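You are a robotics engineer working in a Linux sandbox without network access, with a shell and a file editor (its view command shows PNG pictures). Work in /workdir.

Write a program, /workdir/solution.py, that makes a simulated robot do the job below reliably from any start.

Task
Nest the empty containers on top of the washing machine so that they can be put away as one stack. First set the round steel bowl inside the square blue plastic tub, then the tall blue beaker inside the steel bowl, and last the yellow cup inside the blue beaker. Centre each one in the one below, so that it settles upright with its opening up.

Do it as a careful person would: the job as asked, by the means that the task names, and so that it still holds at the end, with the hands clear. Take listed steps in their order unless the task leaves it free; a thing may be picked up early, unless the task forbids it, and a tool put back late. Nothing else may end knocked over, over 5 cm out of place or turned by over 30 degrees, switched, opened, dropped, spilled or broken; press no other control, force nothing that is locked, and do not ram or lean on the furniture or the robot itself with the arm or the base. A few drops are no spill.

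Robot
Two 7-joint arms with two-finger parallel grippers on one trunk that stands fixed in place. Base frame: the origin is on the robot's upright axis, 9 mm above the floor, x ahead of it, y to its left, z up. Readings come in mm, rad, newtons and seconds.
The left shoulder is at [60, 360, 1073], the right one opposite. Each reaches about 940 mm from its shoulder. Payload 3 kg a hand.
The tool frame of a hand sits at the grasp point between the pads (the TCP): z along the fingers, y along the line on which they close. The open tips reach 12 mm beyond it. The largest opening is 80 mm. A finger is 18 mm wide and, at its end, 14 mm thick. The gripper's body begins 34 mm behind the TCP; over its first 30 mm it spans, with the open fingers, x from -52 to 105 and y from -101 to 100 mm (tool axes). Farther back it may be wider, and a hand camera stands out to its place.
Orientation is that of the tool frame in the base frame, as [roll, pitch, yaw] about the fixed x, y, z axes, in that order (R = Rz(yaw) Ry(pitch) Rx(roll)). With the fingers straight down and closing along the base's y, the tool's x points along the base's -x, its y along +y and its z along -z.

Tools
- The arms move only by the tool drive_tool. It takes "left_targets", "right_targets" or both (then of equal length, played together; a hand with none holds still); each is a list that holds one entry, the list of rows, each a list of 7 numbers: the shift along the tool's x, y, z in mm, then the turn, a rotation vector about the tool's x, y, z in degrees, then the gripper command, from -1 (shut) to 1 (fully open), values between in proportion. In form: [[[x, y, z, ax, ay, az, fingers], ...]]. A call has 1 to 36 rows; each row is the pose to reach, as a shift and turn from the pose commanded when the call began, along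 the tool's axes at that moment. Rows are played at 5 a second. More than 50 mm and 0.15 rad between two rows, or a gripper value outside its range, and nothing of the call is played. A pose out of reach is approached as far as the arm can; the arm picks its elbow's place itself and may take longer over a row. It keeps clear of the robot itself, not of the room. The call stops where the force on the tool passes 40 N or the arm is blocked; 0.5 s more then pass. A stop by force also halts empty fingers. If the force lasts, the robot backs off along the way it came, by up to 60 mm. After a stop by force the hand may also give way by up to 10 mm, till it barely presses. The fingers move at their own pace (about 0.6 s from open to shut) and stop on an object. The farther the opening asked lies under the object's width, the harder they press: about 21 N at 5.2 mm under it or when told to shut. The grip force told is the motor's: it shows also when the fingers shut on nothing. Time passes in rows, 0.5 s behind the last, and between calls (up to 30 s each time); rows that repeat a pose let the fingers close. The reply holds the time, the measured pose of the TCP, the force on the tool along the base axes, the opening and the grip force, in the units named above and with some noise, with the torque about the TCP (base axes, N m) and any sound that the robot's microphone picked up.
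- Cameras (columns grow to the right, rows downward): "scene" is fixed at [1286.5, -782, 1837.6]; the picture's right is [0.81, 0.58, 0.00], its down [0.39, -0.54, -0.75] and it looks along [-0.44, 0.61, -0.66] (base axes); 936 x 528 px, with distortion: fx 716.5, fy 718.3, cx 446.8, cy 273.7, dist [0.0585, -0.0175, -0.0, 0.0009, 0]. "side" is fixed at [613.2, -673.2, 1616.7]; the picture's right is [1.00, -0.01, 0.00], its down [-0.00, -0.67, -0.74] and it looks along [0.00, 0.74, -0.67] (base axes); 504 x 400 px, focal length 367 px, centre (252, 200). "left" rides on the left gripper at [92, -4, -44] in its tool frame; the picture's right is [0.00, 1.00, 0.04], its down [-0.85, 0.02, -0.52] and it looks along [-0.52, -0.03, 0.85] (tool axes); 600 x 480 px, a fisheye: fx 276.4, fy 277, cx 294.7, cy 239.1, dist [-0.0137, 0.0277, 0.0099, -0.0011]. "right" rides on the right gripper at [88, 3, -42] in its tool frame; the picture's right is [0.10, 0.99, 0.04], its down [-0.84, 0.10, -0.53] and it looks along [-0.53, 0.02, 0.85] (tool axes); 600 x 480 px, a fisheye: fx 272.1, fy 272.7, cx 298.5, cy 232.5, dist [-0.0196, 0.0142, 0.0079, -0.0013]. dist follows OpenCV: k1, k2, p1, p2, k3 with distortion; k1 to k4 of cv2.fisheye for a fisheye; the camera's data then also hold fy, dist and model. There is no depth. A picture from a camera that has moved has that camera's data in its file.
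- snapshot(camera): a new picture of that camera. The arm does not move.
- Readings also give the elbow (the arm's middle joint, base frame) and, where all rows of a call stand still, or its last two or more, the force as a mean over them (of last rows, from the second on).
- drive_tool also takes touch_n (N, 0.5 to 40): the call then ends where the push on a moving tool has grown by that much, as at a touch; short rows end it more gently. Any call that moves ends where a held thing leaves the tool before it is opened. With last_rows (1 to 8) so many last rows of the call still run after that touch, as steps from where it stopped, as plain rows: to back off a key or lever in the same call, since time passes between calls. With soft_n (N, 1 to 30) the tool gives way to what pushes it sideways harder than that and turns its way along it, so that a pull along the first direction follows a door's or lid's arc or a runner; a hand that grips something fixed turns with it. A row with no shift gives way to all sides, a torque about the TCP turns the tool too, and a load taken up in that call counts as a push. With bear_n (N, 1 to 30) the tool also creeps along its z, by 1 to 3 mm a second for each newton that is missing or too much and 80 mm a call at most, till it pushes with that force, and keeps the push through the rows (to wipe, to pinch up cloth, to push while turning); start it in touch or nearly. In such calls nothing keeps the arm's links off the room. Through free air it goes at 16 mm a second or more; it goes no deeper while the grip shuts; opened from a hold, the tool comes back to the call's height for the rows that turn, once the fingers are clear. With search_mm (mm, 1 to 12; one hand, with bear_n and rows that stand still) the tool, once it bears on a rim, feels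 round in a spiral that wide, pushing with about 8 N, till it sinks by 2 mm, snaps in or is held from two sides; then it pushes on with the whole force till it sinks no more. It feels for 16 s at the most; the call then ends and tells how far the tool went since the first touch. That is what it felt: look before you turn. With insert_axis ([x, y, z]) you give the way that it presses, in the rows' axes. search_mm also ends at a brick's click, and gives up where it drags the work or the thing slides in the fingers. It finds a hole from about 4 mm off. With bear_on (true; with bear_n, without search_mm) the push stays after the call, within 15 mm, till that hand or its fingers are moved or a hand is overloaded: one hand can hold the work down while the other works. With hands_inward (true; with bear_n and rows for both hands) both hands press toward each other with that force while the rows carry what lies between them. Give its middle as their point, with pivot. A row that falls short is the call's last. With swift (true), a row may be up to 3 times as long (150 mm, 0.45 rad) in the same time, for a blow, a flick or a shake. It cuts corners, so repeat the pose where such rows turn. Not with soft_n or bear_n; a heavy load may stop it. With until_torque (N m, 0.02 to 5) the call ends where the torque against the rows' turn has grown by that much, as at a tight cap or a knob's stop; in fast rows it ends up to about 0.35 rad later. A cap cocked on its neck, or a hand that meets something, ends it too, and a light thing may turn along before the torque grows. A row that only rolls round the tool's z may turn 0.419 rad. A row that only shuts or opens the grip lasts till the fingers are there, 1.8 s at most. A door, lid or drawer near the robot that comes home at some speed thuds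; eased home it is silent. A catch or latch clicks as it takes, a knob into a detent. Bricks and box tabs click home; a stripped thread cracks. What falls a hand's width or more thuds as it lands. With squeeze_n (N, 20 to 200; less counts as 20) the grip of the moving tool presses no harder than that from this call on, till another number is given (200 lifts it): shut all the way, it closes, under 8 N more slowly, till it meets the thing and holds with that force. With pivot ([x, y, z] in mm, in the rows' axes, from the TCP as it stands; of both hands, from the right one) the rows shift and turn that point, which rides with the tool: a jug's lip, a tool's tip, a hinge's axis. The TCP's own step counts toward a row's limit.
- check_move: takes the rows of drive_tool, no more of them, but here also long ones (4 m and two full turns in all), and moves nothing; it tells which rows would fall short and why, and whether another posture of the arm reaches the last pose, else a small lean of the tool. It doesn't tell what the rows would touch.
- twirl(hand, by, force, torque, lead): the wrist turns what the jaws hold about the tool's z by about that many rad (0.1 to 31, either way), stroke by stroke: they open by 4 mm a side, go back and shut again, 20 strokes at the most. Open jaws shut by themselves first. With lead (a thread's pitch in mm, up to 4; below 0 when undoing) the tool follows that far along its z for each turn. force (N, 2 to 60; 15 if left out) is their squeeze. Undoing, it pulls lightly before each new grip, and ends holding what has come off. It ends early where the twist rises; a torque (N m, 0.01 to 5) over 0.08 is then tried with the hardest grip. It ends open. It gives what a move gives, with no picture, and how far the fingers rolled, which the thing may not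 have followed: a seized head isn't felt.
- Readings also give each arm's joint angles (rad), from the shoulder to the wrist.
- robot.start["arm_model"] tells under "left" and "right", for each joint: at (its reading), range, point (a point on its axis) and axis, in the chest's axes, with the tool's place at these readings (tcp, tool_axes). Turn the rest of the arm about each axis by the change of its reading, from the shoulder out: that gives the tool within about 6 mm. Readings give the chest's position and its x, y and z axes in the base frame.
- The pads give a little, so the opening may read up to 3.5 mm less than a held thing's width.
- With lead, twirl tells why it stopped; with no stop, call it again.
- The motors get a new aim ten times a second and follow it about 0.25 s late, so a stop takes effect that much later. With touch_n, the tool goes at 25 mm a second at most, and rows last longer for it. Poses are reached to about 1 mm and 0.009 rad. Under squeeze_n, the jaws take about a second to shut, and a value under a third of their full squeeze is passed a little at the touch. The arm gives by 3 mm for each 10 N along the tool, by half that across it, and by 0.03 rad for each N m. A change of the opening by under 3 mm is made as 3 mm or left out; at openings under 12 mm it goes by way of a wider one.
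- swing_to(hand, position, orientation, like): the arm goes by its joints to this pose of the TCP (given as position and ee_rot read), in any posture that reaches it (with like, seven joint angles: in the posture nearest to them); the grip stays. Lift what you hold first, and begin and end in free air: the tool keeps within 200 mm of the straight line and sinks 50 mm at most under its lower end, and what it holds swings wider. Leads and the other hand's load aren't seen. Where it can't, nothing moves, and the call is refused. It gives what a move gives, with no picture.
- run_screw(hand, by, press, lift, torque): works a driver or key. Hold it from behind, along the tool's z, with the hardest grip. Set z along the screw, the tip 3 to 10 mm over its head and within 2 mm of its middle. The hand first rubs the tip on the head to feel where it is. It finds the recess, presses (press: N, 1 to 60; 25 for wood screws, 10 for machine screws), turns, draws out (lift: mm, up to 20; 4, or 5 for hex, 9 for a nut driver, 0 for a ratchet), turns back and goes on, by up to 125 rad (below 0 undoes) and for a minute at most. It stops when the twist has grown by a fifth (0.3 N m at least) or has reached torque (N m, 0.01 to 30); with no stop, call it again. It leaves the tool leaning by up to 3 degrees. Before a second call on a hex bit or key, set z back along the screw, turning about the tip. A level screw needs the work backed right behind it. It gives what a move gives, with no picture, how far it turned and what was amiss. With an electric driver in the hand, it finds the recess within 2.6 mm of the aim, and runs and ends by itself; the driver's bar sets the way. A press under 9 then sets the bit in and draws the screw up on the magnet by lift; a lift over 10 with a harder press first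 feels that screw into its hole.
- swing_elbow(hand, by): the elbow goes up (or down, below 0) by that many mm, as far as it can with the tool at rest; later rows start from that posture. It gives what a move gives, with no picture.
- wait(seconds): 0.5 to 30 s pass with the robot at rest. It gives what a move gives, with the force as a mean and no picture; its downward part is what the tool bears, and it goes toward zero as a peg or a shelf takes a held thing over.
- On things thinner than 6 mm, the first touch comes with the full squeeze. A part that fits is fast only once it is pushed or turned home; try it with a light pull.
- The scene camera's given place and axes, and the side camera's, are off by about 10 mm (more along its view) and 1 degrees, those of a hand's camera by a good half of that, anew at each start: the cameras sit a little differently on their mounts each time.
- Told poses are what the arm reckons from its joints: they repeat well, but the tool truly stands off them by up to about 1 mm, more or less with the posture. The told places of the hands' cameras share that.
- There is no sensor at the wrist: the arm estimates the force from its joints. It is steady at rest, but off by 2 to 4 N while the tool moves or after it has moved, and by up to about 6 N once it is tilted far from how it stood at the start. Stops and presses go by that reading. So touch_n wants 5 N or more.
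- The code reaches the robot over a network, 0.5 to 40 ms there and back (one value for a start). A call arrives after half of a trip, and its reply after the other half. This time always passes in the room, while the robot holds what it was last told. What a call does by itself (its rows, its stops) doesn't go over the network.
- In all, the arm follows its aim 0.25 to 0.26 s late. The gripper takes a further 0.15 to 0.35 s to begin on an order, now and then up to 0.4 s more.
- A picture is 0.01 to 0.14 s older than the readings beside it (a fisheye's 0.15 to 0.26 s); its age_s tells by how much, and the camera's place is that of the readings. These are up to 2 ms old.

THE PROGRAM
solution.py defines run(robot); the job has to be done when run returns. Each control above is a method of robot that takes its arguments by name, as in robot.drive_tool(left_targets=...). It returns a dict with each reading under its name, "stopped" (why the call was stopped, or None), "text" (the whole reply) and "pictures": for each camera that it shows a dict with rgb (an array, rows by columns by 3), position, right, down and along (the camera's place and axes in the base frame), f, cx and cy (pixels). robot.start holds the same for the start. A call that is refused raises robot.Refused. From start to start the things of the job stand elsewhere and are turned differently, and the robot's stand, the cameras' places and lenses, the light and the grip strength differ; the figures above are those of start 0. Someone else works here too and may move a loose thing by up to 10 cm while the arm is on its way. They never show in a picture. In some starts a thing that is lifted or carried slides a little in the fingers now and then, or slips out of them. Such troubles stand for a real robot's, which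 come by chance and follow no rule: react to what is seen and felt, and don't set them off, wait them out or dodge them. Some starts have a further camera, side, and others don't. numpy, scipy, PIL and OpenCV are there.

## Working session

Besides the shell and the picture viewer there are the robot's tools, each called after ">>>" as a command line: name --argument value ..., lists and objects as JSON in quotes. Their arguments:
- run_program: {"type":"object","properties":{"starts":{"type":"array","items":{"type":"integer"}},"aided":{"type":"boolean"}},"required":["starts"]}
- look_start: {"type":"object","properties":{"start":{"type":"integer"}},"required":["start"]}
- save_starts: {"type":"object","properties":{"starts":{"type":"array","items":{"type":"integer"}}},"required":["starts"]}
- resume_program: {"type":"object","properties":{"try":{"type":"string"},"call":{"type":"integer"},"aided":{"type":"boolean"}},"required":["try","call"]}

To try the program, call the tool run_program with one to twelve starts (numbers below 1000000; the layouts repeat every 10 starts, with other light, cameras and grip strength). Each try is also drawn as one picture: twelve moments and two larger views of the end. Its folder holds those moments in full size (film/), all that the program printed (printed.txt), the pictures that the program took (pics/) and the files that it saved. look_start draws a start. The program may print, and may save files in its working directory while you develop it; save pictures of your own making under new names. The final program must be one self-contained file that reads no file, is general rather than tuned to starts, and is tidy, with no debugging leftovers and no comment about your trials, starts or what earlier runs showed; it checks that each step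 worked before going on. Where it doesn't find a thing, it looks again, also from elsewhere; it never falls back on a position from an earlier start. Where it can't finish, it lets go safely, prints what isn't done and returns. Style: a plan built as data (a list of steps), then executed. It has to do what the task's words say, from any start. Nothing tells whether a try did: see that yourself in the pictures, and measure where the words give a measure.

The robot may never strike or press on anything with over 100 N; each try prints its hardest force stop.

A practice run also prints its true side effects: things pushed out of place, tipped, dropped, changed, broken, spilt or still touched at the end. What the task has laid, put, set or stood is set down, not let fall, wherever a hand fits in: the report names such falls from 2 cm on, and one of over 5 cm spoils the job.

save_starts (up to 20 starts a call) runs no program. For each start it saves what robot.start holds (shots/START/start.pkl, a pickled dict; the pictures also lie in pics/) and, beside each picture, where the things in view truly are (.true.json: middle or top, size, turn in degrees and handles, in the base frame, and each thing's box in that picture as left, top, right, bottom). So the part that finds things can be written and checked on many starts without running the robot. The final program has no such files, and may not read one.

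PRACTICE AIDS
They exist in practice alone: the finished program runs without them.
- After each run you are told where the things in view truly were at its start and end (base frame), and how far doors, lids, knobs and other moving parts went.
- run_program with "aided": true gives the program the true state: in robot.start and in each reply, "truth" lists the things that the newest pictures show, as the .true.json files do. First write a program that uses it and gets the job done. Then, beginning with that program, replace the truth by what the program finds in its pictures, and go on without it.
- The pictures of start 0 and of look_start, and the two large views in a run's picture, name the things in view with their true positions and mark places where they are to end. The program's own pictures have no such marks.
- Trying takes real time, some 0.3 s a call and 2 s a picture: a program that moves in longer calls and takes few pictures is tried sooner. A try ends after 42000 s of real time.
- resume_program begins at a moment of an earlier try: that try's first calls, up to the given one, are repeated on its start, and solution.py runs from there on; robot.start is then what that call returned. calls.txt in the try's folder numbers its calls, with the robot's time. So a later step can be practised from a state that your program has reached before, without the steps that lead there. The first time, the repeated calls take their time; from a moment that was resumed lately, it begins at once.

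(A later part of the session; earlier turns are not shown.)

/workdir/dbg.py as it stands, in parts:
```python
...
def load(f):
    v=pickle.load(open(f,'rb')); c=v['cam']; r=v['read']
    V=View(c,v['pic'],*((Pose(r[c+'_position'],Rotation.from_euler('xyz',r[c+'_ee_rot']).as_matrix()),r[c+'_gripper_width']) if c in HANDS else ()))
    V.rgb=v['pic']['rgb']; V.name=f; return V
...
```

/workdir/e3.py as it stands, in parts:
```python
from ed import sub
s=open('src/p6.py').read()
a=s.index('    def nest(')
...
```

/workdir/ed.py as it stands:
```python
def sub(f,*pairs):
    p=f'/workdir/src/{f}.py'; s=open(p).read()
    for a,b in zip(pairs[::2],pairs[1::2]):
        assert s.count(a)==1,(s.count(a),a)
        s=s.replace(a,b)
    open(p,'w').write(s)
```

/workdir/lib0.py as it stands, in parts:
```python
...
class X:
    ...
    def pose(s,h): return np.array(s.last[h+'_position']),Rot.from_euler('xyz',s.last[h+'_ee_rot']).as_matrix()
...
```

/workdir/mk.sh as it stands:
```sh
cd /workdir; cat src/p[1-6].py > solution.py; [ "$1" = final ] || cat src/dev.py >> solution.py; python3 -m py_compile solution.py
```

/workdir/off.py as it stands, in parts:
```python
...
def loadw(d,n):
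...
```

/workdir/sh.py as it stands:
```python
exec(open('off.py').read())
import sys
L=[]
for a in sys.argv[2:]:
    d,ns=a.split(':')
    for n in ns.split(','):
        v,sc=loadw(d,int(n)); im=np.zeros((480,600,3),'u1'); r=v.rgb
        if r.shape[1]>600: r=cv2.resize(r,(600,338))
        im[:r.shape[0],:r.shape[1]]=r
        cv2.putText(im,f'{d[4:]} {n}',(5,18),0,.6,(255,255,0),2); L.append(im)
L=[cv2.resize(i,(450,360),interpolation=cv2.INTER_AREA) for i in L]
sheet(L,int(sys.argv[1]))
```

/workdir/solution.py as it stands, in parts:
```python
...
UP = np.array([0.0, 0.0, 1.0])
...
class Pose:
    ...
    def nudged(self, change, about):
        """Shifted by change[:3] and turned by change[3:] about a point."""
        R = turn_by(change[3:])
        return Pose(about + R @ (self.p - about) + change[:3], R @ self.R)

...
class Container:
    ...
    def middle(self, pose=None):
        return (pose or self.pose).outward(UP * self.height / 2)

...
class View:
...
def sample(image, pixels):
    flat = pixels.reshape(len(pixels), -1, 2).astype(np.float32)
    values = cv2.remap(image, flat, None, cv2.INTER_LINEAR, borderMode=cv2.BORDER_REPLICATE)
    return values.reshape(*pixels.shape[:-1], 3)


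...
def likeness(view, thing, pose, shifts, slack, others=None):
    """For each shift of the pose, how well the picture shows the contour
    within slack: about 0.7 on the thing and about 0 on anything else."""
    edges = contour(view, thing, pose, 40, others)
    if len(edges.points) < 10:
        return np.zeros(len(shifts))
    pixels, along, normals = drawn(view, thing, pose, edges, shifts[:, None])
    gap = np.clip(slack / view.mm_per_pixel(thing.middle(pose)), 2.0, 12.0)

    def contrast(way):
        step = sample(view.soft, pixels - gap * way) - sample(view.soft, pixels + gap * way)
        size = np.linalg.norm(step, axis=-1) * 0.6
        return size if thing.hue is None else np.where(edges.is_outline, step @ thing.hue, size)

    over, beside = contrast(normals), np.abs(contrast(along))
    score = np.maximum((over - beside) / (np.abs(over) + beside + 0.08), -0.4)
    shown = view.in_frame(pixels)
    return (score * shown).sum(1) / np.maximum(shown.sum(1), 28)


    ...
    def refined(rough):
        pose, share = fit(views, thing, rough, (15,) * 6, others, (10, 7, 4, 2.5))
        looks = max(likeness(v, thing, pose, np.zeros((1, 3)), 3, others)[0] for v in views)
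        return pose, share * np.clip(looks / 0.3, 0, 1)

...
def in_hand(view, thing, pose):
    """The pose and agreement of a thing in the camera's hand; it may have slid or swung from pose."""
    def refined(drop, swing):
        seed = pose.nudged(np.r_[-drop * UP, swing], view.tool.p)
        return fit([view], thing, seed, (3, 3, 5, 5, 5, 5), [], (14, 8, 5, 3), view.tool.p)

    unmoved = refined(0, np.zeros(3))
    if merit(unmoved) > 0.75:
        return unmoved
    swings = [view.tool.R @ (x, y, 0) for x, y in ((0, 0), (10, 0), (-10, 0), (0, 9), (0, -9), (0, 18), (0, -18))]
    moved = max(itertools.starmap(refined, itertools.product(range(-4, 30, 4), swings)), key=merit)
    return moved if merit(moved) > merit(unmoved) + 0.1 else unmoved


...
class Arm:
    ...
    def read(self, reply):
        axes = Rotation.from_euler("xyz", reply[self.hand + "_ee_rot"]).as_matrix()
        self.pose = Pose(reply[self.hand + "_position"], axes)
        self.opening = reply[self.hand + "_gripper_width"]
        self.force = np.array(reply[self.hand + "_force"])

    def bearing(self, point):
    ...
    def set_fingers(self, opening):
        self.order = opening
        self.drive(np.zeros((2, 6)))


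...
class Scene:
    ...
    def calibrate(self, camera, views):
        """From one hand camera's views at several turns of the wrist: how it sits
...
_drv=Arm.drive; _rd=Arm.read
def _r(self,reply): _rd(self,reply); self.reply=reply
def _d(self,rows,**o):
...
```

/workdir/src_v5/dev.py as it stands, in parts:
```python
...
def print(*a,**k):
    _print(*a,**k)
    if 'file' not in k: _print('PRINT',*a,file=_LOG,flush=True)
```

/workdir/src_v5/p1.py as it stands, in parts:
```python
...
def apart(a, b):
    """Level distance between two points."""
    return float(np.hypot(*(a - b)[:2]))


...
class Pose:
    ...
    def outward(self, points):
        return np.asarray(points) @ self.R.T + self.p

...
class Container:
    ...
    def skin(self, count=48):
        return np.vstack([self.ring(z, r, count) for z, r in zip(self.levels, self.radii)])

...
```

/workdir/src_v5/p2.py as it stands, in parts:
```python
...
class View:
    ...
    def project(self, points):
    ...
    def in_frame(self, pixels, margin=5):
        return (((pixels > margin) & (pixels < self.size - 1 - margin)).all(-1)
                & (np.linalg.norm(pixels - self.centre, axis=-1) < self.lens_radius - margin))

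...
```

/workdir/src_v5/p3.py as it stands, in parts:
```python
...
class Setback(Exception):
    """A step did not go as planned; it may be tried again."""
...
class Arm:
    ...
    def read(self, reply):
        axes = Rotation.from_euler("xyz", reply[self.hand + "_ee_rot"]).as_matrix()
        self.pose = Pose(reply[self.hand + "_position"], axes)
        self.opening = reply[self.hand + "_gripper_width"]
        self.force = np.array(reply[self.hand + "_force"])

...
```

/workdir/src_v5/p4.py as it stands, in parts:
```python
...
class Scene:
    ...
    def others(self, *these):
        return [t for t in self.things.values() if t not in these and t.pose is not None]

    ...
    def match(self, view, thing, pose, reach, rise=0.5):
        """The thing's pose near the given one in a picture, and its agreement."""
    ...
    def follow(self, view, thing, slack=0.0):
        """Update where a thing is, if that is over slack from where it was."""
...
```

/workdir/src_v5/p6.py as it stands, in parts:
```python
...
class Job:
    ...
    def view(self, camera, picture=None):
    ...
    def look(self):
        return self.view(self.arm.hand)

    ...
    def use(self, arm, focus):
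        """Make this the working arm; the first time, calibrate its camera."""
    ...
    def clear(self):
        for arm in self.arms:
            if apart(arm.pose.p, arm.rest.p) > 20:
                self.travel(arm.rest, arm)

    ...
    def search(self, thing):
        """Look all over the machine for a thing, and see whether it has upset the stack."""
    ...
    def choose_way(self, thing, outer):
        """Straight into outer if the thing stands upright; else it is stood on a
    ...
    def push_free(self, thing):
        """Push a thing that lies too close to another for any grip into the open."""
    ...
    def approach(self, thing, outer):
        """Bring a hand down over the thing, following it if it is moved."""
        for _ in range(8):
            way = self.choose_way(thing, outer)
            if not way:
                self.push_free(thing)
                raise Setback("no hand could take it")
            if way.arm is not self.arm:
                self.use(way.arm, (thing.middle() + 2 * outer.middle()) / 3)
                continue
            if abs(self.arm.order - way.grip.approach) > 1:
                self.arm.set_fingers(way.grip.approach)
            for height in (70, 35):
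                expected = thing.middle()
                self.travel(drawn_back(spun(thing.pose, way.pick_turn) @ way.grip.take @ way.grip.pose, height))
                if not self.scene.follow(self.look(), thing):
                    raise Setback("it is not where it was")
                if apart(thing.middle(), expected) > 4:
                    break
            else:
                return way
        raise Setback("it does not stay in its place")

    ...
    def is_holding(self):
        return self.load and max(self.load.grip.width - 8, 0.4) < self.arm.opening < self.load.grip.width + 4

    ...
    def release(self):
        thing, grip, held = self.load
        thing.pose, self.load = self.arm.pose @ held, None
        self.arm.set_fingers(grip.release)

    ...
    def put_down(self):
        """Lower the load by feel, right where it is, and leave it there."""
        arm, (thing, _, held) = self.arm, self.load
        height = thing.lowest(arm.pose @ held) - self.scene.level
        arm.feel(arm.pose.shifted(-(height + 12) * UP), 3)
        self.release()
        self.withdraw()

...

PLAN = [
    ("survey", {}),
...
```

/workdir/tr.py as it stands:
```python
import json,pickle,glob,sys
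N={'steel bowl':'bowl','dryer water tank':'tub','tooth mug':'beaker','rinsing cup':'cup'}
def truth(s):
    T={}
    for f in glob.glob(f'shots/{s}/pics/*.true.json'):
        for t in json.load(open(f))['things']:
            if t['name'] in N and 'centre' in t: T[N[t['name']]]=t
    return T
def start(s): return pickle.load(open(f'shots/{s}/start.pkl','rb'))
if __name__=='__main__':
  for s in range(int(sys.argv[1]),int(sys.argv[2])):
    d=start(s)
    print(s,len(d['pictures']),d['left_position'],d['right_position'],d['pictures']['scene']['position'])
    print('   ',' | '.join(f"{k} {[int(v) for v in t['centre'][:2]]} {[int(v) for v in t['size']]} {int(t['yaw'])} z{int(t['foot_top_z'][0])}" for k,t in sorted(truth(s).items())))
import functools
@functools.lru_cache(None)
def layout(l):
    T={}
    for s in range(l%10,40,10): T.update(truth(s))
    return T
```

```bash
cd /workdir && for d in runs/020_*; do echo $d; grep -A9 "shove" $d/log.txt | grep "shove\|^t\|PRINT" | cut -c1-170; grep "BED\|FOUND" $d/log.txt | cut -c1-150; done
```

```text
runs/020_start31
   shove (., beaker) -> None 0.2s
PRINT beaker: no hand could take it
t264.9 left n5  at [ 740.8  405.7 1028.8] tw 86 lean 56 w 79.9 F [-1.2  0.1 -0.1] 
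t265.9 left n2  at [ 740.9  405.7 1028.7] tw 86 lean 56 w 79.9 F [-1.2  0.1 -0.2] 
t269.4 left n15  at [ 754.5  285.  1094.4] tw 72 lean 12 w 79.9 F [-1.3  0.4  0.8] 
t273.6 left n18  at [ 739.7  312.  1093.3] tw -0 lean 12 w 79.9 F [-0.3 -2.5  0.9] 
t278.5 left n22  at [ 767.5  336.9 1094. ] tw -92 lean 12 w 79.9 F [-2.1 -1.3  1.9] 
   shove (., cup) -> None 0.1s
PRINT cup: no hand could take it
t470.3 left n5  at [ 734.1  383.2 1029.3] tw 87 lean 46 w 79.9 F [-0.7  0.3 -0.1] 
t471.3 left n2  at [ 734.1  383.1 1029.1] tw 87 lean 46 w 79.9 F [-0.6  0.3  0. ] 
t474.4 left n13  at [ 750.5  278.5 1093.5] tw 72 lean 12 w 79.9 F [-1.2 -0.4  1. ] 
t478.6 left n18  at [ 734.9  305.7 1093.8] tw 0 lean 12 w 79.9 F [-2.4 -1.2  1.5] 
t483.5 left n22  at [ 762.3  331.3 1094. ] tw -92 lean 12 w 79.9 F [-2.6 -1.5  1.5] 
PRINT BED beaker (array([741.2, 349.7, 884.7]), 90, 'left', 'grip[0.54, 0.0, -0.84]')
PRINT BED beaker (array([741.2, 349.7, 884.7]), 90, 'left', 'grip[0.54, 0.0, -0.84]')
PRINT FOUND beaker [742.2 350.8  30. ] 88 89 tubgap 87
PRINT FOUND beaker [741.7 343.9  30.4] 88 90 tubgap 80
PRINT BED cup (array([733.8, 340.2, 882.2]), 90, 'left', 'grip[0.67, 0.0, -0.74]')
PRINT FOUND cup [728.1 342.2  27.4] 87 91 tubgap 77
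runs/020_start32
   shove (., beaker) -> None 0.1s
PRINT beaker: no hand could take it
t219.6 left n5  at [ 815.8  244.8 1018.7] tw 98 lean 55 w 79.6 F [ 0.8  0.  -1.3] 
t220.6 left n2  at [ 815.8  244.7 1018.6] tw 98 lean 55 w 79.6 F [ 0.8 -0.1 -1.3] 
t224.7 left n18  at [ 750.4  136.8 1084.6] tw 72 lean 12 w 79.6 F [ 0.2 -0.4 -0.1] 
t228.8 left n18  at [ 729.3  169.2 1084.4] tw -0 lean 12 w 79.6 F [1.3 0.  0. ] 
t233.8 left n22  at [ 781.5  182.1 1084.3] tw -92 lean 12 w 79.6 F [-0.2  0.  -0.2] 
   shove (., cup) -> None 0.1s
PRINT cup: no hand could take it
t385.9 left n6  at [ 815.7  237.2 1018.9] tw 99 lean 56 w 80.0 F [ 0.6  0.  -2.2] 
t386.9 left n2  at [ 815.7  237.2 1018.7] tw 99 lean 56 w 80.0 F [ 0.4 -0.3 -2.1] 
t391.0 left n18  at [ 749.5  136.3 1084.7] tw 72 lean 12 w 80.0 F [ 1.   0.6 -0.2] 
t395.1 left n18  at [ 729.4  169.3 1084.7] tw 0 lean 12 w 80.0 F [ 1.4 -0.9  0.3] 
t400.1 left n22  at [ 782.3  181.9 1083.7] tw -92 lean 12 w 80.0 F [ 0.1 -0.1  0.2] 
PRINT BED beaker (array([802.6, 190.1, 875. ]), 90, 'left', 'grip[0.54, 0.0, -0.84]')
PRINT BED beaker (array([815. , 188.8, 874.9]), 90, 'left', 'grip[0.54, 0.0, -0.84]')
PRINT FOUND beaker [808.  190.5  29.7] 88 89 tubgap 81
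PRINT BED cup (array([815. , 188.8, 872.4]), 90, 'left', 'grip[0.54, 0.0, -0.84]')
PRINT FOUND cup [822.8 190.5  26.1] 87 89 tubgap 89
runs/020_start35
   shove (., beaker) -> (left, P[659.7 118.4 885. ] tilt 180.0, P[765.8  12.3 885. ] tilt 180.0) 0.3s
t228.2 right n5  at [ 675.   103.4 1011.6] tw 97 lean 56 w 79.8 F [ 0.8 -0.2  1. ] 
t232.7 right n20  at [ 540.1 -180.1 1093.2] tw 36 lean 26 w 79.8 F [1.  0.3 1. ] 
t237.2 right n20  at [ 423.  -429.1 1163.2] tw 0 lean 0 w 79.8 F [ 0.   0.8 -0.6] 
t238.5 left n2  at [ 425.8  410.9 1162.6] tw 0 lean 0 w 0.0 F [-0.3  0.6 -0.3] 
t242.2 left n16  at [ 660.2  118.4 1011.9] tw 67 lean 0 w 0.0 F [0.  0.5 0.3] 
t243.5 left n4  at [659.2 118.2 955. ] tw 67 lean 0 w 0.0 F [-0.4  0.8  0.4] 
t248.2 left n21 {'touch_n': 6} at [659.9 118.7 885.3] tw 67 lean 0 w 0.0 F [-1.3  0.8  0.4] 
t253.0 left n21 {'touch_n': 6} at [715.9  62.1 884.8] tw 69 lean 0 w 0.0 F [-1.1  0.6  0.8] 
t257.7 left n21 {'touch_n': 6} at [765.9  12.6 885. ] tw 71 lean 0 w 0.0 F [-0.7  0.9  0.5] 
   shove (., cup) -> None 0.2s
PRINT cup: no hand could take it
t445.9 left n6  at [ 677.3   56.5 1017.1] tw -108 lean 56 w 80.1 F [-0.1  1.1  0.8] 
t446.8 left n2  at [ 677.3   56.5 1016.8] tw -108 lean 56 w 80.1 F [-0.1  1.   0.8] 
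t450.7 left n17  at [ 692.8   58.6 1038. ] tw -49 lean 34 w 80.1 F [0.9 1.4 0.5] 
t454.5 left n16  at [ 714.    61.8 1064.9] tw 27 lean 5 w 80.1 F [-0.1 -0.2  0.2] 
t458.2 left n16  at [ 725.2   62.1 1082.1] tw 72 lean 12 w 80.1 F [-1.6  1.3 -0.4] 
t462.4 left n18  at [ 700.8  100.6 1081.7] tw 0 lean 12 w 80.1 F [-0.9  1.3  0.2] 
PRINT BED beaker (array([704.6,  77.4, 873.2]), 135, 'right', 'grip[0.67, 0.0, -0.74]')
PRINT BED beaker (array([714.6,  63.5, 872.7]), 135, 'right', 'grip[0.54, 0.0, -0.84]')
PRINT FOUND beaker [806.1 -44.1  29.9] 87 134 tubgap 80
PRINT BED cup (array([709. ,  89.7, 870. ]), -135, 'left', 'grip[0.54, 0.0, -0.84]')
PRINT FOUND cup [708.3  86.5  27. ] 88 -134 tubgap 79
```

```bash
cd /workdir && sh mk.sh && cat off.py && nproc && cat t14.py
```

```text
exec(''.join(open(f'src/p{i}.py').read() for i in range(1,7))+open('dbg.py').read())
from tr import start,layout,truth
class FR:
    def __init__(s,n): s.start=start(n)
def truejob(s):
    j=Job(FR(s)); T=layout(s); sc=j.scene; sc.level=T['bowl']['foot_top_z'][0]
    for k,c in sc.things.items(): c.pose=Pose([*T[k]['centre'][:2],sc.level],turn('z',T[k]['yaw']))
    sc.find_top([j.view(c,p) for c,p in j.robot.start['pictures'].items()]); return j
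def loadw(d,n):
    w=pickle.load(open(f'runs/{d}/w{n:03d}.pkl','rb')); P=lambda p:p and Pose(*p)
    v=View(w['cam'],w['pic'],P(w['tool']),w['opening']); v.rgb=w['pic']['rgb']; v.n=n
    if w['mount'] is not None: v.correct(w['mount'])
    sc=Scene(); sc.level=w['level']; sc.top.pose=P(w['top']); sc.stack=[sc.things[k] for k in w['stack']]
    if w['mount'] is not None: sc.mount_errors[w['cam']]=w['mount']
    for k,(p,s) in w['things'].items(): sc.things[k].pose=P(p); sc.things[k].scale=s
    return v,sc
2
exec(open('off.py').read())
import time,sys
np.set_printoptions(precision=1,suppress=True,linewidth=200)
for a in sys.argv[1:]:
    d,n,k=a.split(':'); n=int(n) or len(glob.glob(f'runs/{d}/w*.pkl'))-2
    vs=[loadw(d,n+i)[0] for i in range(3)]; sc=loadw(d,n+2)[1]; t=sc.things[k]; t0=time.time()
    for q in sc.stack[1:]: q.in_tub=True
    any(map(sc.follow_stack,vs))
    r=sc.search(vs,t); t1=time.time(); j=Job(FR(int(d[9:])%40)); j.scene=j.planner.scene=sc; sc.find_clutter(vs)
    w=j.choose_way(t,sc.stack[-1]); w=w and f'{w.cost:.1f} {w.arm.hand} {w.grip.pose.R[:,2].round(2).tolist()} take {w.grip.take.tilt:.0f} at {(spun(t.pose,w.pick_turn)@w.grip.pose).p} goal {w.goal.p} {w.goal.tilt:.0f}'
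    print(d,n,r,t.middle(),round(t.pose.tilt),round(heading(t.pose.R[:,2])),t.in_tub,f'{t1-t0:.0f}s',w,f'{time.time()-t1:.0f}s')
```

```bash
cd /workdir && export OMP_NUM_THREADS=1 OPENBLAS_NUM_THREADS=1 && cat > t15.py <<'EOF'
exec(open('off.py').read())
import time,sys,re
np.set_printoptions(precision=1,suppress=True,linewidth=200)
for d in sys.argv[1:]:
    d=d.split('/')[-1]
    log=open(f'runs/{d}/log.txt').read()
    cal=set(int(x) for m in re.findall(r'CAL \w+ \w+ \[([^\]]*)\]',log) for x in m.split(','))
    seen=tot=0; t0=time.time(); out=[]
    for f in sorted(glob.glob(f'runs/{d}/w*.pkl')):
        n=int(f[-7:-4])
        if n in cal: continue
        v,sc=loadw(d,n)
        if not sc.mount_errors: continue
        order=['tub','bowl','beaker','cup']
        for k in order[len(sc.stack)+1:]:
            t=sc.things[k]; p=t.pose.p.copy(); r=sc.follow(v,t,slack=10); tot+=1; seen+=r
            if apart(p,t.pose.p)>0: out.append((n,k,p.round().tolist(),t.pose.p.round().tolist()))
    print(d,seen,tot,f'{time.time()-t0:.0f}s',out[:4],len(out))
EOF
(python3 t15.py runs/019_start2* runs/015_* > o1.txt 2>&1 &  python3 t15.py runs/019_start3* > o2.txt 2>&1; wait); cat o1.txt o2.txt
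```

```text
019_start26 10 27 2s [] 0
019_start27 7 28 3s [] 0
019_start28 16 46 4s [] 0
019_start29 12 27 2s [] 0
015_start16 26 41 4s [] 0
015_start22 13 27 3s [] 0
015_start23 5 27 3s [] 0
015_start24 4 27 3s [] 0
015_start25 15 27 2s [] 0
015_start8 10 30 3s [] 0
019_start30 6 29 3s [] 0
019_start31 9 29 3s [] 0
019_start32 13 27 2s [] 0
019_start33 10 29 3s [(19, 'beaker', [831.0, 329.0, 856.0], [872.0, 383.0, 856.0])] 1
019_start34 4 27 3s [] 0
019_start35 16 27 2s [] 0
```

```bash
cd /workdir && grep -n "VIEW\|CAL\|HOLD\|choose_way\|is_nested\|scan" runs/019_start33/log.txt | cut -c1-200 | sed -n 25,70p; python3 sh.py 3 019_start33:18,19,20
```

```text
190:HOLD bowl v14 [-4.5  5.2  0.4] [-2.2 -0.5  0. ]
194:VIEW 15 right
259:HOLD bowl v15 [-2.4  2.6  9.6] [-5.3  2.6 -0.7]
262:VIEW 16 right
264:HOLD bowl v16 [-0.1  0.2  0.2] [ 0.  0. -0.]
267:VIEW 17 right
269:HOLD bowl v17 [ 0.4  0.4 -0.1] [ 0. -0.  0.]
277:VIEW 18 right
280:VIEW 19 right
290:   is_nested (., bowl, tub) -> True 0.0s
291:   choose_way (., beaker) -> (1.38, left, grip[0.14, 0.0, -0.99], -2, P[719.6  89.5 864. ] tilt 0.0) 1.4s
294:VIEW 20 left
296:VIEW 21 left
298:VIEW 22 left
300:VIEW 23 left
302:VIEW 24 left
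322:CAL left True [20, 21, 22, 23, 24] [0.91, 0.18, 1.94, -0.35, -0.09, 0.71] 855.3 {'tub': ([716.3, 86.8, 855.3], [1.003, 1.001, 0.996]), 'cup': ([548.7, 273.8, 855.3], [0.997, 0.997, 1.005]), 'beake
323:   scan ((v20, v21, v22, v23, v24), machine top, [704.1 193.6 855.3], 250) -> (P[784.1 153.6 855.3] tilt 0.0, 0.53) 13.0s
324:   choose_way (., beaker) -> (0.93, left, grip[0.14, 0.0, -0.99], -2, P[718.8  87.1 863.2] tilt 0.0) 1.1s
328:VIEW 25 left
331:VIEW 26 left
334:VIEW 27 left
340:VIEW 28 left
342:HOLD beaker v28 [-0.2 -0.2 -0.4] [-0.1 -0.4  0. ]
345:VIEW 29 left
347:HOLD beaker v29 [-0.2  0.8  0.1] [-0.1  0.   0. ]
351:VIEW 30 left
353:HOLD beaker v30 [ 0.  -0.1  0.1] [ 0.1 -0.1 -0. ]
356:VIEW 31 left
358:HOLD beaker v31 [-0.8 -0.1  0.3] [ 0.1 -1.2 -0. ]
367:VIEW 32 left
369:VIEW 33 left
380:   is_nested (., bowl, tub) -> True 0.0s
381:   is_nested (., beaker, bowl) -> True 0.0s
382:   choose_way (., cup) -> (4.23, left, grip[0.0, 0.0, -1.0], 350, P[718.4  87.3 908.2] tilt 0.0) 1.7s
385:VIEW 34 left
388:VIEW 35 left
391:VIEW 36 left
397:VIEW 37 left
399:HOLD cup v37 [ 0.6 -0.2 -1.3] [ 0. -1.  0.]
402:VIEW 38 left
404:HOLD cup v38 [-0.  -0.3 -0.3] [ 0.2 -0.   0. ]
408:VIEW 39 left
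410:HOLD cup v39 [ 0.1 -0.   0.1] [0. 0. 0.]
414:VIEW 40 left
416:HOLD cup v40 [-0.2 -0.1 -0.1] [-0. -0. -0.]
```

View /workdir/pics/a.png

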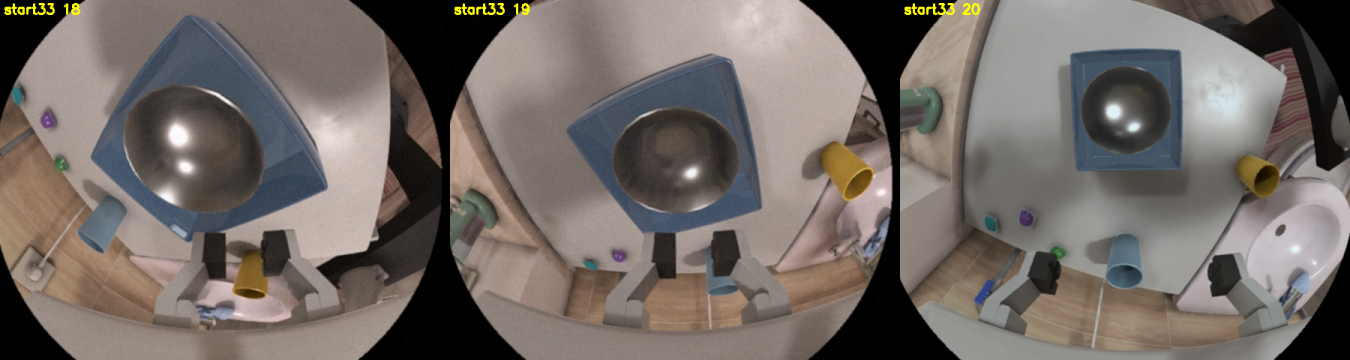

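```bash
cd /workdir && cat > t16.py <<'EOF'
import re,glob,sys,numpy as np
for f in sorted(glob.glob('runs/01[1-59]*/log.txt')+glob.glob('runs/00[6-9]*/log.txt')+glob.glob('runs/010*/log.txt')):
    L=open(f).read().split('\n'); last=''
    for i,l in enumerate(L):
        if l.startswith('t'): last=l
        m=re.match(r'\s+scan \(\(v(\d+)\), (\w+), \[([^\]]*)\], 130\) -> \(P\[([^\]]*)\] tilt [\d.]+, ([\d.]+)',l)
        if m:
            a,b=(np.array(m.group(k).split(),float) for k in (3,4))
            if np.linalg.norm(a-b)>15: print(f[5:-8],m.group(1),m.group(2),a[:2],b[:2],m.group(5),last[:50])
EOF
python3 t16.py
```

```text
009_start4 10 bowl [577.5 415. ] [631.5 427. ] 0.37 t69.0 left n4  at [577.2 356.4 965.6] tw 0 lean 16
009_start4 11 bowl [634.9 427.8] [664.9 433.8] 0.48 t73.6 left n4  at [635.4 369.1 965.7] tw -1 lean 1
009_start7 10 bowl [793.4 -57.7] [ 781.4 -111.7] 0.42 t69.1 left n4  at [736.2 -68.7 970.5] tw -48 lean 
009_start7 11 bowl [ 780.3 -114.1] [ 774.3 -150.1] 0.38 t75.0 left n4  at [727.  -90.6 970.8] tw -80 lean 
010_start16 12 bowl [ 837.4 -154.6] [879.4 -70.6] 0.42 t80.3 right n12  at [ 705.9 -188.6 1088.8] tw -0 l
010_start16 15 bowl [875.4 -75. ] [821.4 -87. ] 0.64 t105.7 right n21  at [ 756.4 -116.5 1089.4] tw 0 l
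010_start16 33 cup [589.9  22.8] [457.9  46.8] 0.15 t248.6 left n6  at [ 534.6   57.7 1100.2] tw -0 le
010_start16 34 cup [589.9  22.8] [457.9  46.8] 0.15 t252.1 left n14  at [ 531.6   -8.  1100.4] tw 65 l
010_start16 35 cup [589.9  22.8] [457.9  46.8] 0.15 t258.4 left n12  at [ 592.6   88.8 1100.7] tw -65 
010_start2 20 beaker [809.1 260.2] [803.1 182.2] 0.65 t150.9 left n3  at [808.6 259.5 994.2] tw -0 lean 
010_start21 17 beaker [770.3 326.5] [830.3 272.5] 0.21 t146.0 left n6  at [ 703.7  329.3 1114.5] tw 0 lea
010_start21 18 beaker [770.3 326.5] [884.3 374.5] 0.17 t149.6 left n14  at [ 734.7  271.2 1116.2] tw 65 l
010_start21 19 beaker [770.3 326.5] [638.3 194.5] 0.15 t158.6 left n12  at [ 740.4  385.3 1114.7] tw -65 
010_start8 17 beaker [599.  266.1] [467.  134.1] 0.15 t131.0 right n10  at [ 536.1  192.4 1106.9] tw 0 l
010_start8 18 beaker [599.  266.1] [563.  182.1] 0.20 t134.5 right n14  at [ 582.2  158.8 1106.7] tw 64 
010_start8 19 beaker [599.  266.1] [467.  134.1] 0.15 t140.7 right n12  at [ 494.7  232.9 1107.6] tw -64
013_start1 22 beaker [771.  325.6] [723.  355.6] 0.74 t144.8 left n3  at [ 771.   324.9 1003.2] tw 1 lea
013_start1 56 tub [737.6 146.8] [637.6 236.8] 0.20 t323.8 left n3  at [792.8 258.6 942.8] tw -100 lea
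013_start5 13 tub [856.2 135.2] [876.2  75.2] 0.24 t80.4 left n10  at [782.1 -19.5 918.8] tw 99 lean 
014_start16 26 tub [746.4 109.7] [716.4   9.7] 0.75 t162.4 left n11  at [ 751.5  110.8 1008.6] tw 12 l
014_start16 27 tub [713.5  14.8] [653.5 -85.2] 0.60 t166.7 left n10  at [ 717.6   13.8 1005.3] tw -22 
014_start16 28 tub [664.4 -77.5] [ 794.4 -197.5] 0.19 t170.7 left n9  at [ 668.1  -77.9 1008.7] tw -12 l
014_start16 30 tub [664.4 -77.5] [ 754.4 -127.5] 0.24 t192.0 left n22  at [ 720.2   10.9 1088.3] tw -92 
014_start16 31 tub [664.4 -77.5] [774.4 -57.5] 0.26 t192.0 left n22  at [ 720.2   10.9 1088.3] tw -92 
014_start16 32 tub [664.4 -77.5] [794.4 -67.5] 0.24 t192.0 left n22  at [ 720.2   10.9 1088.3] tw -92 
014_start16 33 tub [664.4 -77.5] [ 774.4 -107.5] 0.18 t216.5 left n22  at [ 754.4   85.  1089.4] tw -92 
014_start16 34 tub [664.4 -77.5] [754.4 -97.5] 0.17 t216.5 left n22  at [ 754.4   85.  1089.4] tw -92 
014_start16 35 tub [664.4 -77.5] [774.4 -47.5] 0.22 t216.5 left n22  at [ 754.4   85.  1089.4] tw -92 
014_start16 36 tub [664.4 -77.5] [ 774.4 -107.5] 0.18 t241.1 left n22  at [ 754.    84.7 1088.6] tw -92 
014_start16 37 tub [664.4 -77.5] [754.4 -87.5] 0.17 t241.1 left n22  at [ 754.    84.7 1088.6] tw -92 
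014_start16 38 tub [664.4 -77.5] [764.4 -17.5] 0.23 t241.1 left n22  at [ 754.    84.7 1088.6] tw -92 
014_start16 39 tub [664.4 -77.5] [ 774.4 -107.5] 0.16 t265.4 left n22  at [ 753.8   85.1 1089.7] tw -92 
014_start16 40 tub [664.4 -77.5] [774.4 -87.5] 0.17 t265.4 left n22  at [ 753.8   85.1 1089.7] tw -92 
014_start16 41 tub [664.4 -77.5] [794.4 -77.5] 0.22 t265.4 left n22  at [ 753.8   85.1 1089.7] tw -92 
014_start16 42 tub [664.4 -77.5] [ 774.4 -107.5] 0.17 t290.1 left n22  at [ 754.2   84.7 1089.1] tw -92 
014_start16 43 tub [664.4 -77.5] [764.4 -87.5] 0.18 t290.1 left n22  at [ 754.2   84.7 1089.1] tw -92 
014_start16 44 tub [664.4 -77.5] [764.4 -17.5] 0.22 t290.1 left n22  at [ 754.2   84.7 1089.1] tw -92 
014_start16 45 tub [664.4 -77.5] [ 774.4 -107.5] 0.17 t314.4 left n22  at [ 753.5   84.5 1088.9] tw -92 
014_start16 46 tub [664.4 -77.5] [764.4 -87.5] 0.17 t314.4 left n22  at [ 753.5   84.5 1088.9] tw -92 
014_start16 47 tub [664.4 -77.5] [794.4 -77.5] 0.21 t314.4 left n22  at [ 753.5   84.5 1088.9] tw -92 
014_start21 22 tub [744.  153.2] [774.  123.2] 0.29 t144.4 left n16  at [ 747.8  150.6 1061.8] tw 69 l
014_start8 22 tub [662.8 109.8] [632.8  89.8] 0.32 t136.4 right n20  at [ 649.5  100.1 1051.3] tw 70 
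015_start16 11 bowl [ 837.8 -154.5] [819.8 -82.5] 0.49 t69.5 right n4  at [ 793.  -116.7  934. ] tw 32 le
015_start24 29 cup [373.3 486.9] [355.3 546.9] 0.72 t154.9 left n4  at [374.2 486.3 943.8] tw 0 lean 0
015_start24 41 tub [557.7 638.3] [567.7 608.3] 0.21 t208.4 left n3  at [412.8 545.2 934. ] tw -0 lean 
019_start28 10 bowl [ 853.4 -101.5] [811.4 -59.5] 0.46 t71.1 right n4  at [779.5 -77.4 964.7] tw 50 lean 
019_start31 19 beaker [771.2 326. ] [789.2 386. ] 0.66 t122.4 left n3  at [ 771.2  325.9 1003.8] tw 1 lea
019_start34 32 tub [557.1 638.7] [427.1 508.7] 0.15 t166.8 left n7  at [412.2 544.7 932.5] tw -5 lean 
019_start35 14 tub [856.1 134. ] [786.1 204. ] 0.23 t90.9 left n11  at [697.   13.8 938.2] tw 72 lean 
```

```bash
cd /workdir && export OMP_NUM_THREADS=1 OPENBLAS_NUM_THREADS=1 && python3 - <<'EOF'
from ed import sub
sub('p4','''    def follow_stack(self, view):
''','''    def follow_others(self, view, thing):
        """Update the places of the other loose containers, where these are in plain view."""
        loose = self.others(*self.stack[1:])
        for other in self.others(thing, *self.stack[1:]):
            points = other.pose.outward(other.skin(16))
            hidden = view.hidden(points, [t for t in loose if t is not other])
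            if (view.in_frame(view.project(points)) & ~hidden).mean() > 0.85:
                self.follow(view, other, slack=10)

    def follow_stack(self, view):
''')
sub('p6','''                if not self.scene.follow(self.look(), thing):
                    raise Setback("it is not where it was")
''','''                view = self.look()
                if not self.scene.follow(view, thing):
                    raise Setback("it is not where it was")
                self.scene.follow_others(view, thing)
''','''                self.put_down()
        self.load = None
''','''                self.put_down()
        if self.is_holding():
            self.release()
        self.load = None
''')
EOF
python3 - <<'EOF'
s=open('/workdir/t15.py').read()
a=s.index("        for k in order"); b=s.index("    print(d,")
s=s[:a]+'''        if len(sc.stack)==4: continue
        before={k:t.pose.p.copy() for k,t in sc.things.items()}
        cnt=[0]; f0=sc.follow
        def f1(*a,**k):
            r=f0(*a,**k); cnt.append(r); return r
        sc.follow=f1
        sc.follow_others(v,sc.things[order[len(sc.stack)]]); tot+=len(cnt)-1; seen+=sum(cnt)
        for k,t in sc.things.items():
            if apart(before[k],t.pose.p)>0: out.append((n,k,before[k].round().tolist(),t.pose.p.round().tolist()))
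'''+s[b:]
open('/workdir/t15.py','w').write(s)
EOF
(python3 t15.py runs/019_start2* runs/015_* runs/020_start31 > o1.txt 2>&1 &  python3 t15.py runs/019_start3* runs/020_start3[25] runs/018_start[35] > o2.txt 2>&1; wait); cat o1.txt o2.txt
```

```text
019_start26 16 16 2s [] 0
019_start27 11 11 1s [] 0
019_start28 19 19 2s [] 0
019_start29 12 13 2s [] 0
015_start16 18 18 3s [(16, 'tub', [747.0, 111.0, 849.0], [739.0, 128.0, 850.0]), (17, 'tub', [747.0, 111.0, 849.0], [739.0, 128.0, 850.0])] 2
015_start22 15 15 2s [] 0
015_start23 11 12 1s [] 0
015_start24 13 13 2s [] 0
015_start25 9 9 2s [] 0
015_start8 15 15 2s [] 0
020_start31 39 39 3s [] 0
019_start30 11 11 2s [] 0
019_start31 16 16 2s [] 0
019_start32 10 10 1s [] 0
019_start33 13 13 3s [] 0
019_start34 10 10 1s [] 0
019_start35 9 9 2s [] 0
020_start32 23 23 2s [] 0
020_start35 18 18 2s [] 0
018_start3 32 32 5s [] 0
018_start5 28 31 6s [] 0
```

```bash
cd /workdir && grep -n "VIEW 1[4-9]\|VIEW 2[0-2]\|, tub, \|^t\(8\|9\|10\|11\)[0-9]\.\|PRINT" runs/015_start16/log.txt | sed -n '/VIEW 14/,/VIEW 22/p' | cut -c1-190; ls runs/015_start16 | grep -v pkl; python3 sh.py 3 015_start16:15,16,17
```

```text
66:VIEW 14 right
68:t84.1 right n12 {'touch_n': 6} at [757.5 -47.8 899.5] tw 45 lean 16 w 39.9 F [-1.7  0.1  0.4] 
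69:VIEW 15 right
71:t85.6 right n2  at [757.8 -47.8 900.7] tw 45 lean 16 w 5.3 F [-1.9 -0.6  2.5] 
74:t87.7 right n9  at [ 758.5  -48.7 1001.4] tw 45 lean 16 w 0.0 F [-0.8  0.6 -1.1] stopped in row 9 (right hand): the held thing left the tool; the commanded pose is now the measured one
75:PRINT bowl: stopped in row 9 (right hand): the held thing left the tool; the commanded pose is now the measured one
76:t88.6 right n2  at [ 758.6  -48.7 1001.6] tw 46 lean 16 w 0.0 F [-1.   0.8 -1. ] 
77:t89.8 right n3  at [ 758.3  -48.3 1024.4] tw 46 lean 16 w 0.0 F [-0.7  1.2 -0.6] 
78:t91.5 right n2  at [ 758.3  -48.3 1024.3] tw 46 lean 16 w 80.2 F [-0.9  1.  -0.7] 
79:t95.0 right n15  at [ 728.5  -35.3 1061.9] tw -22 lean 3 w 80.2 F [ 0.3  0.3 -1.2] 
80:t98.4 right n14  at [ 707.1  -26.2 1088.6] tw -72 lean 12 w 80.2 F [-1.5 -0.3 -0.5] 
81:VIEW 16 right
82:t102.6 right n18  at [ 683.1  -65.1 1089.8] tw -0 lean 12 w 80.2 F [-1.2 -0.2 -0.1] 
83:VIEW 17 right
84:t107.6 right n22  at [ 745.9  -65.5 1090. ] tw 92 lean 12 w 80.2 F [-0.6  0.9 -0.2] 
85:VIEW 18 right
86:   fit ((v16), tub, P[737.9 123.  849.5] tilt 0.0) -> (P[739.4 128.1 850. ] tilt 0.0, 0.99) 0.0s
96:t114.0 right n2  at [ 746.   -65.6 1089.9] tw 92 lean 12 w 39.9 F [-0.5  1.  -0.3] 
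97:t116.6 right n10  at [ 717.   -55.8 1018.8] tw 67 lean 16 w 39.9 F [-0.8 -0.5 -0.4] 
98:t117.9 right n4  at [716.7 -55.7 969.1] tw 67 lean 16 w 39.9 F [-1.4 -0.2 -0.1] 
99:VIEW 19 right
101:t119.3 right n4  at [715.9 -56.5 934.3] tw 67 lean 16 w 39.9 F [-1.2  0.7 -0.6] 
102:VIEW 20 right
105:VIEW 21 right
111:VIEW 22 right
calls.txt
film
film.png
log.txt
pics
printed.txt
solution.py
```

View /workdir/pics/a.png

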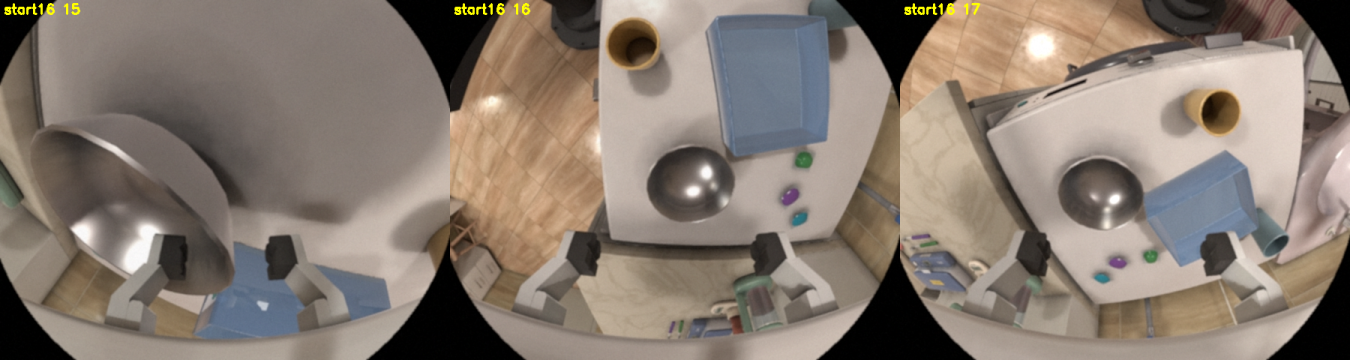

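```bash
cd /workdir && export OMP_NUM_THREADS=1 OPENBLAS_NUM_THREADS=1 && python3 - <<'EOF'
from ed import sub
sub('p6','''            way = self.choose_way(thing, outer)
            if not way:
                self.push_free(thing)
                raise Setback("no hand could take it")
            if way.arm is not self.arm:
                self.use(way.arm, (thing.middle() + 2 * outer.middle()) / 3)
                continue
            if abs(self.arm.order - way.grip.approach) > 1:
                self.arm.set_fingers(way.grip.approach)
''','''            way = self.choose_way(thing, outer)
            arm = way.arm if way else self.arm or min(self.arms, key=lambda a: apart(a.shoulder, thing.middle()))
            if arm is not self.arm or arm.hand not in self.scene.mount_errors:
                self.use(arm, (thing.middle() + 2 * outer.middle()) / 3)
                continue
            if not way:
                self.push_free(thing)
                raise Setback("no hand could take it")
            if abs(arm.order - way.grip.approach) > 1:
                arm.set_fingers(way.grip.approach)
''')
s=open('src/p6.py').read()
s=s[:s.index('PLAN = [')]+'''Step = namedtuple("Step", "purpose action arguments")
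PLAN = [
    Step("find the containers", Job.survey, ()),
    Step("set the bowl in the tub", Job.nest, ("bowl", "tub")),
    Step("set the beaker in the bowl", Job.nest, ("beaker", "bowl")),
    Step("set the cup in the beaker", Job.nest, ("cup", "beaker")),
    Step("take the hands clear", Job.clear, ()),
]


def run(robot):
    job = Job(robot)
    for index, step in enumerate(PLAN):
        try:
            step.action(job, *step.arguments)
        except Setback as setback:
            print(f"Giving up: {setback}. Not done: {', '.join(s.purpose for s in PLAN[index:])}.")
            with contextlib.suppress(Setback):
                job.clear()
            return
'''
open('src/p6.py','w').write(s)
sub('p3','''        self.force = np.array(reply[self.hand + "_force"])
''','')
sub('dev','''def _r(self,reply): _rd(self,reply); self.reply=reply''','''def _r(self,reply): _rd(self,reply); self.reply=reply; self.force=np.array(reply[self.hand+'_force'])''')
sub('p2','''    gap = np.clip(slack''','''    width = np.clip(slack''','pixels - gap * way) - sample(view.soft, pixels + gap * way)','pixels - width * way) - sample(view.soft, pixels + width * way)',
'''    def refined(drop, swing):
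        seed = pose.nudged(np.r_[-drop * UP, swing], view.tool.p)''','''    def refined(drop, lean):
        seed = pose.nudged(np.r_[-drop * UP, lean], view.tool.p)''','    swings = [view','    leans = [view','4), swings)), key','4), leans)), key')
EOF
sh mk.sh final; python3 -m pyflakes solution.py 2>&1 | head; awk 'length>120' solution.py | head; python3 - <<'EOF'
import re,ast
s=open('/workdir/solution.py').read(); t=ast.parse(s)
names=[n.name for n in ast.walk(t) if isinstance(n,(ast.FunctionDef,ast.ClassDef))]+[n.attr for n in ast.walk(t) if isinstance(n,ast.Attribute) and isinstance(n.ctx,ast.Store)]+[n.id for n in ast.walk(t) if isinstance(n,ast.Name) and isinstance(n.ctx,ast.Store)]
print([n for n in set(names) if len(re.findall(r'\b'+n+r'\b',s))<2])
EOF
python3 - <<'EOF'
import json,glob,collections
S=collections.defaultdict(collections.Counter)
for f in glob.glob('/workdir/shots/*/pics/*.true.json'):
    j=json.load(open(f)); j=j if isinstance(j,list) else j.get('things',j)
    for t in (j if isinstance(j,list) else j.values()):
        if t.get('name') in('steel bowl','tooth mug','rinsing cup','dryer water tank','dryer cup'): S[t['name']][str(t.get('size'))]+=1
for k,v in S.items(): print(k,dict(v.most_common(5)))
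EOF
cat > t17.py <<'EOF'
exec(open('off.py').read())
import re
rng=np.random.default_rng(1)
for d in ('019_start26','019_start29','019_start32','019_start34'):
    m=re.search(r'CAL (\w+) \w+ \[([^\]]*)\]',open(f'runs/{d}/log.txt').read()); ns=[int(x) for x in m.group(2).split(',')]
    ref=None
    for amp in (0,0.03,0.05):
        vs=[loadw(d,n)[0] for n in ns]; sc=loadw(d,ns[-1])[1]; f={}
        for k,t in sc.things.items():
            f[k]=1+amp*rng.choice([-1,1]); t.levels=t.levels*f[k]; t.radii=t.radii*f[k]; t.core=t.core*f[k]
        r=sc.calibrate(m.group(1),vs); P={k:t.pose.p for k,t in sc.things.items()}; ref=ref or P
        print(d,amp,r,round(sc.level,1),{k:((t.scale*f[k])[[0,2]].round(3).tolist(),round(apart(P[k],ref[k]),1)) for k,t in sc.things.items()})
EOF
python3 t17.py
```

```text
python3.13: No module named pyflakes
['__matmul__', 'run']
steel bowl {'[128.0, 122.0, 56.0]': 160}
dryer cup {'[144.0, 164.0]': 160}
tooth mug {'[66.0, 63.0, 95.0]': 160, '[38.0, 38.0]': 160}
rinsing cup {'[60.0, 57.0, 75.0]': 160}
dryer water tank {'[150.0, 170.0, 70.0]': 120}
019_start26 0 True 849.5 {'tub': ([1.002, 0.997], 0.0), 'cup': ([1.002, 1.004], 0.0), 'beaker': ([0.996, 1.002], 0.0), 'bowl': ([0.996, 1.0], 0.0)}
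019_start26 0.03 True 850.9 {'tub': ([0.994, 0.981], 0.9), 'cup': ([0.995, 0.986], 0.6), 'beaker': ([1.008, 1.004], 2.2), 'bowl': ([1.027, 1.03], 7.2)}
019_start26 0.05 True 853.1 {'tub': ([0.979, 0.966], 2.5), 'cup': ([0.985, 0.966], 1.6), 'beaker': ([1.027, 1.011], 5.3), 'bowl': ([0.969, 0.959], 3.1)}
019_start29 0 True 859.8 {'tub': ([0.999, 0.995], 0.0), 'cup': ([1.0, 1.003], 0.0), 'beaker': ([0.992, 1.0], 0.0), 'bowl': ([0.997, 0.994], 0.0)}
019_start29 0.03 True 859.4 {'tub': ([1.004, 1.004], 0.3), 'cup': ([1.005, 1.012], 0.3), 'beaker': ([0.981, 0.995], 1.3), 'bowl': ([0.996, 0.98], 1.1)}
019_start29 0.05 True 856.6 {'tub': ([1.038, 1.044], 3.7), 'cup': ([1.041, 1.046], 3.4), 'beaker': ([1.033, 1.046], 10.8), 'bowl': ([1.038, 1.047], 9.4)}
019_start32 0 True 844.6 {'tub': ([1.002, 0.997], 0.0), 'cup': ([1.002, 1.005], 0.0), 'beaker': ([0.992, 1.003], 0.0), 'bowl': ([0.996, 0.996], 0.0)}
019_start32 0.03 True 847.3 {'tub': ([0.991, 0.976], 1.2), 'cup': ([0.993, 0.98], 0.9), 'beaker': ([0.973, 0.979], 2.8), 'bowl': ([0.982, 0.973], 2.8)}
019_start32 0.05 True 846.0 {'tub': ([1.001, 0.991], 0.5), 'cup': ([0.995, 0.983], 0.3), 'beaker': ([0.964, 0.982], 0.2), 'bowl': ([0.977, 0.964], 1.3)}
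019_start34 0 True 845.9 {'tub': ([1.004, 0.999], 0.0), 'cup': ([1.005, 1.002], 0.0), 'beaker': ([0.995, 1.002], 0.0), 'bowl': ([0.997, 0.997], 0.0)}
019_start34 0.03 True 846.6 {'tub': ([0.99, 0.984], 1.1), 'cup': ([1.009, 1.001], 2.2), 'beaker': ([0.974, 0.982], 3.7), 'bowl': ([0.985, 0.975], 1.4)}
019_start34 0.05 True 848.2 {'tub': ([0.966, 0.957], 3.2), 'cup': ([0.975, 0.96], 5.7), 'beaker': ([0.955, 0.954], 9.7), 'bowl': ([1.049, 1.049], 5.5)}
```

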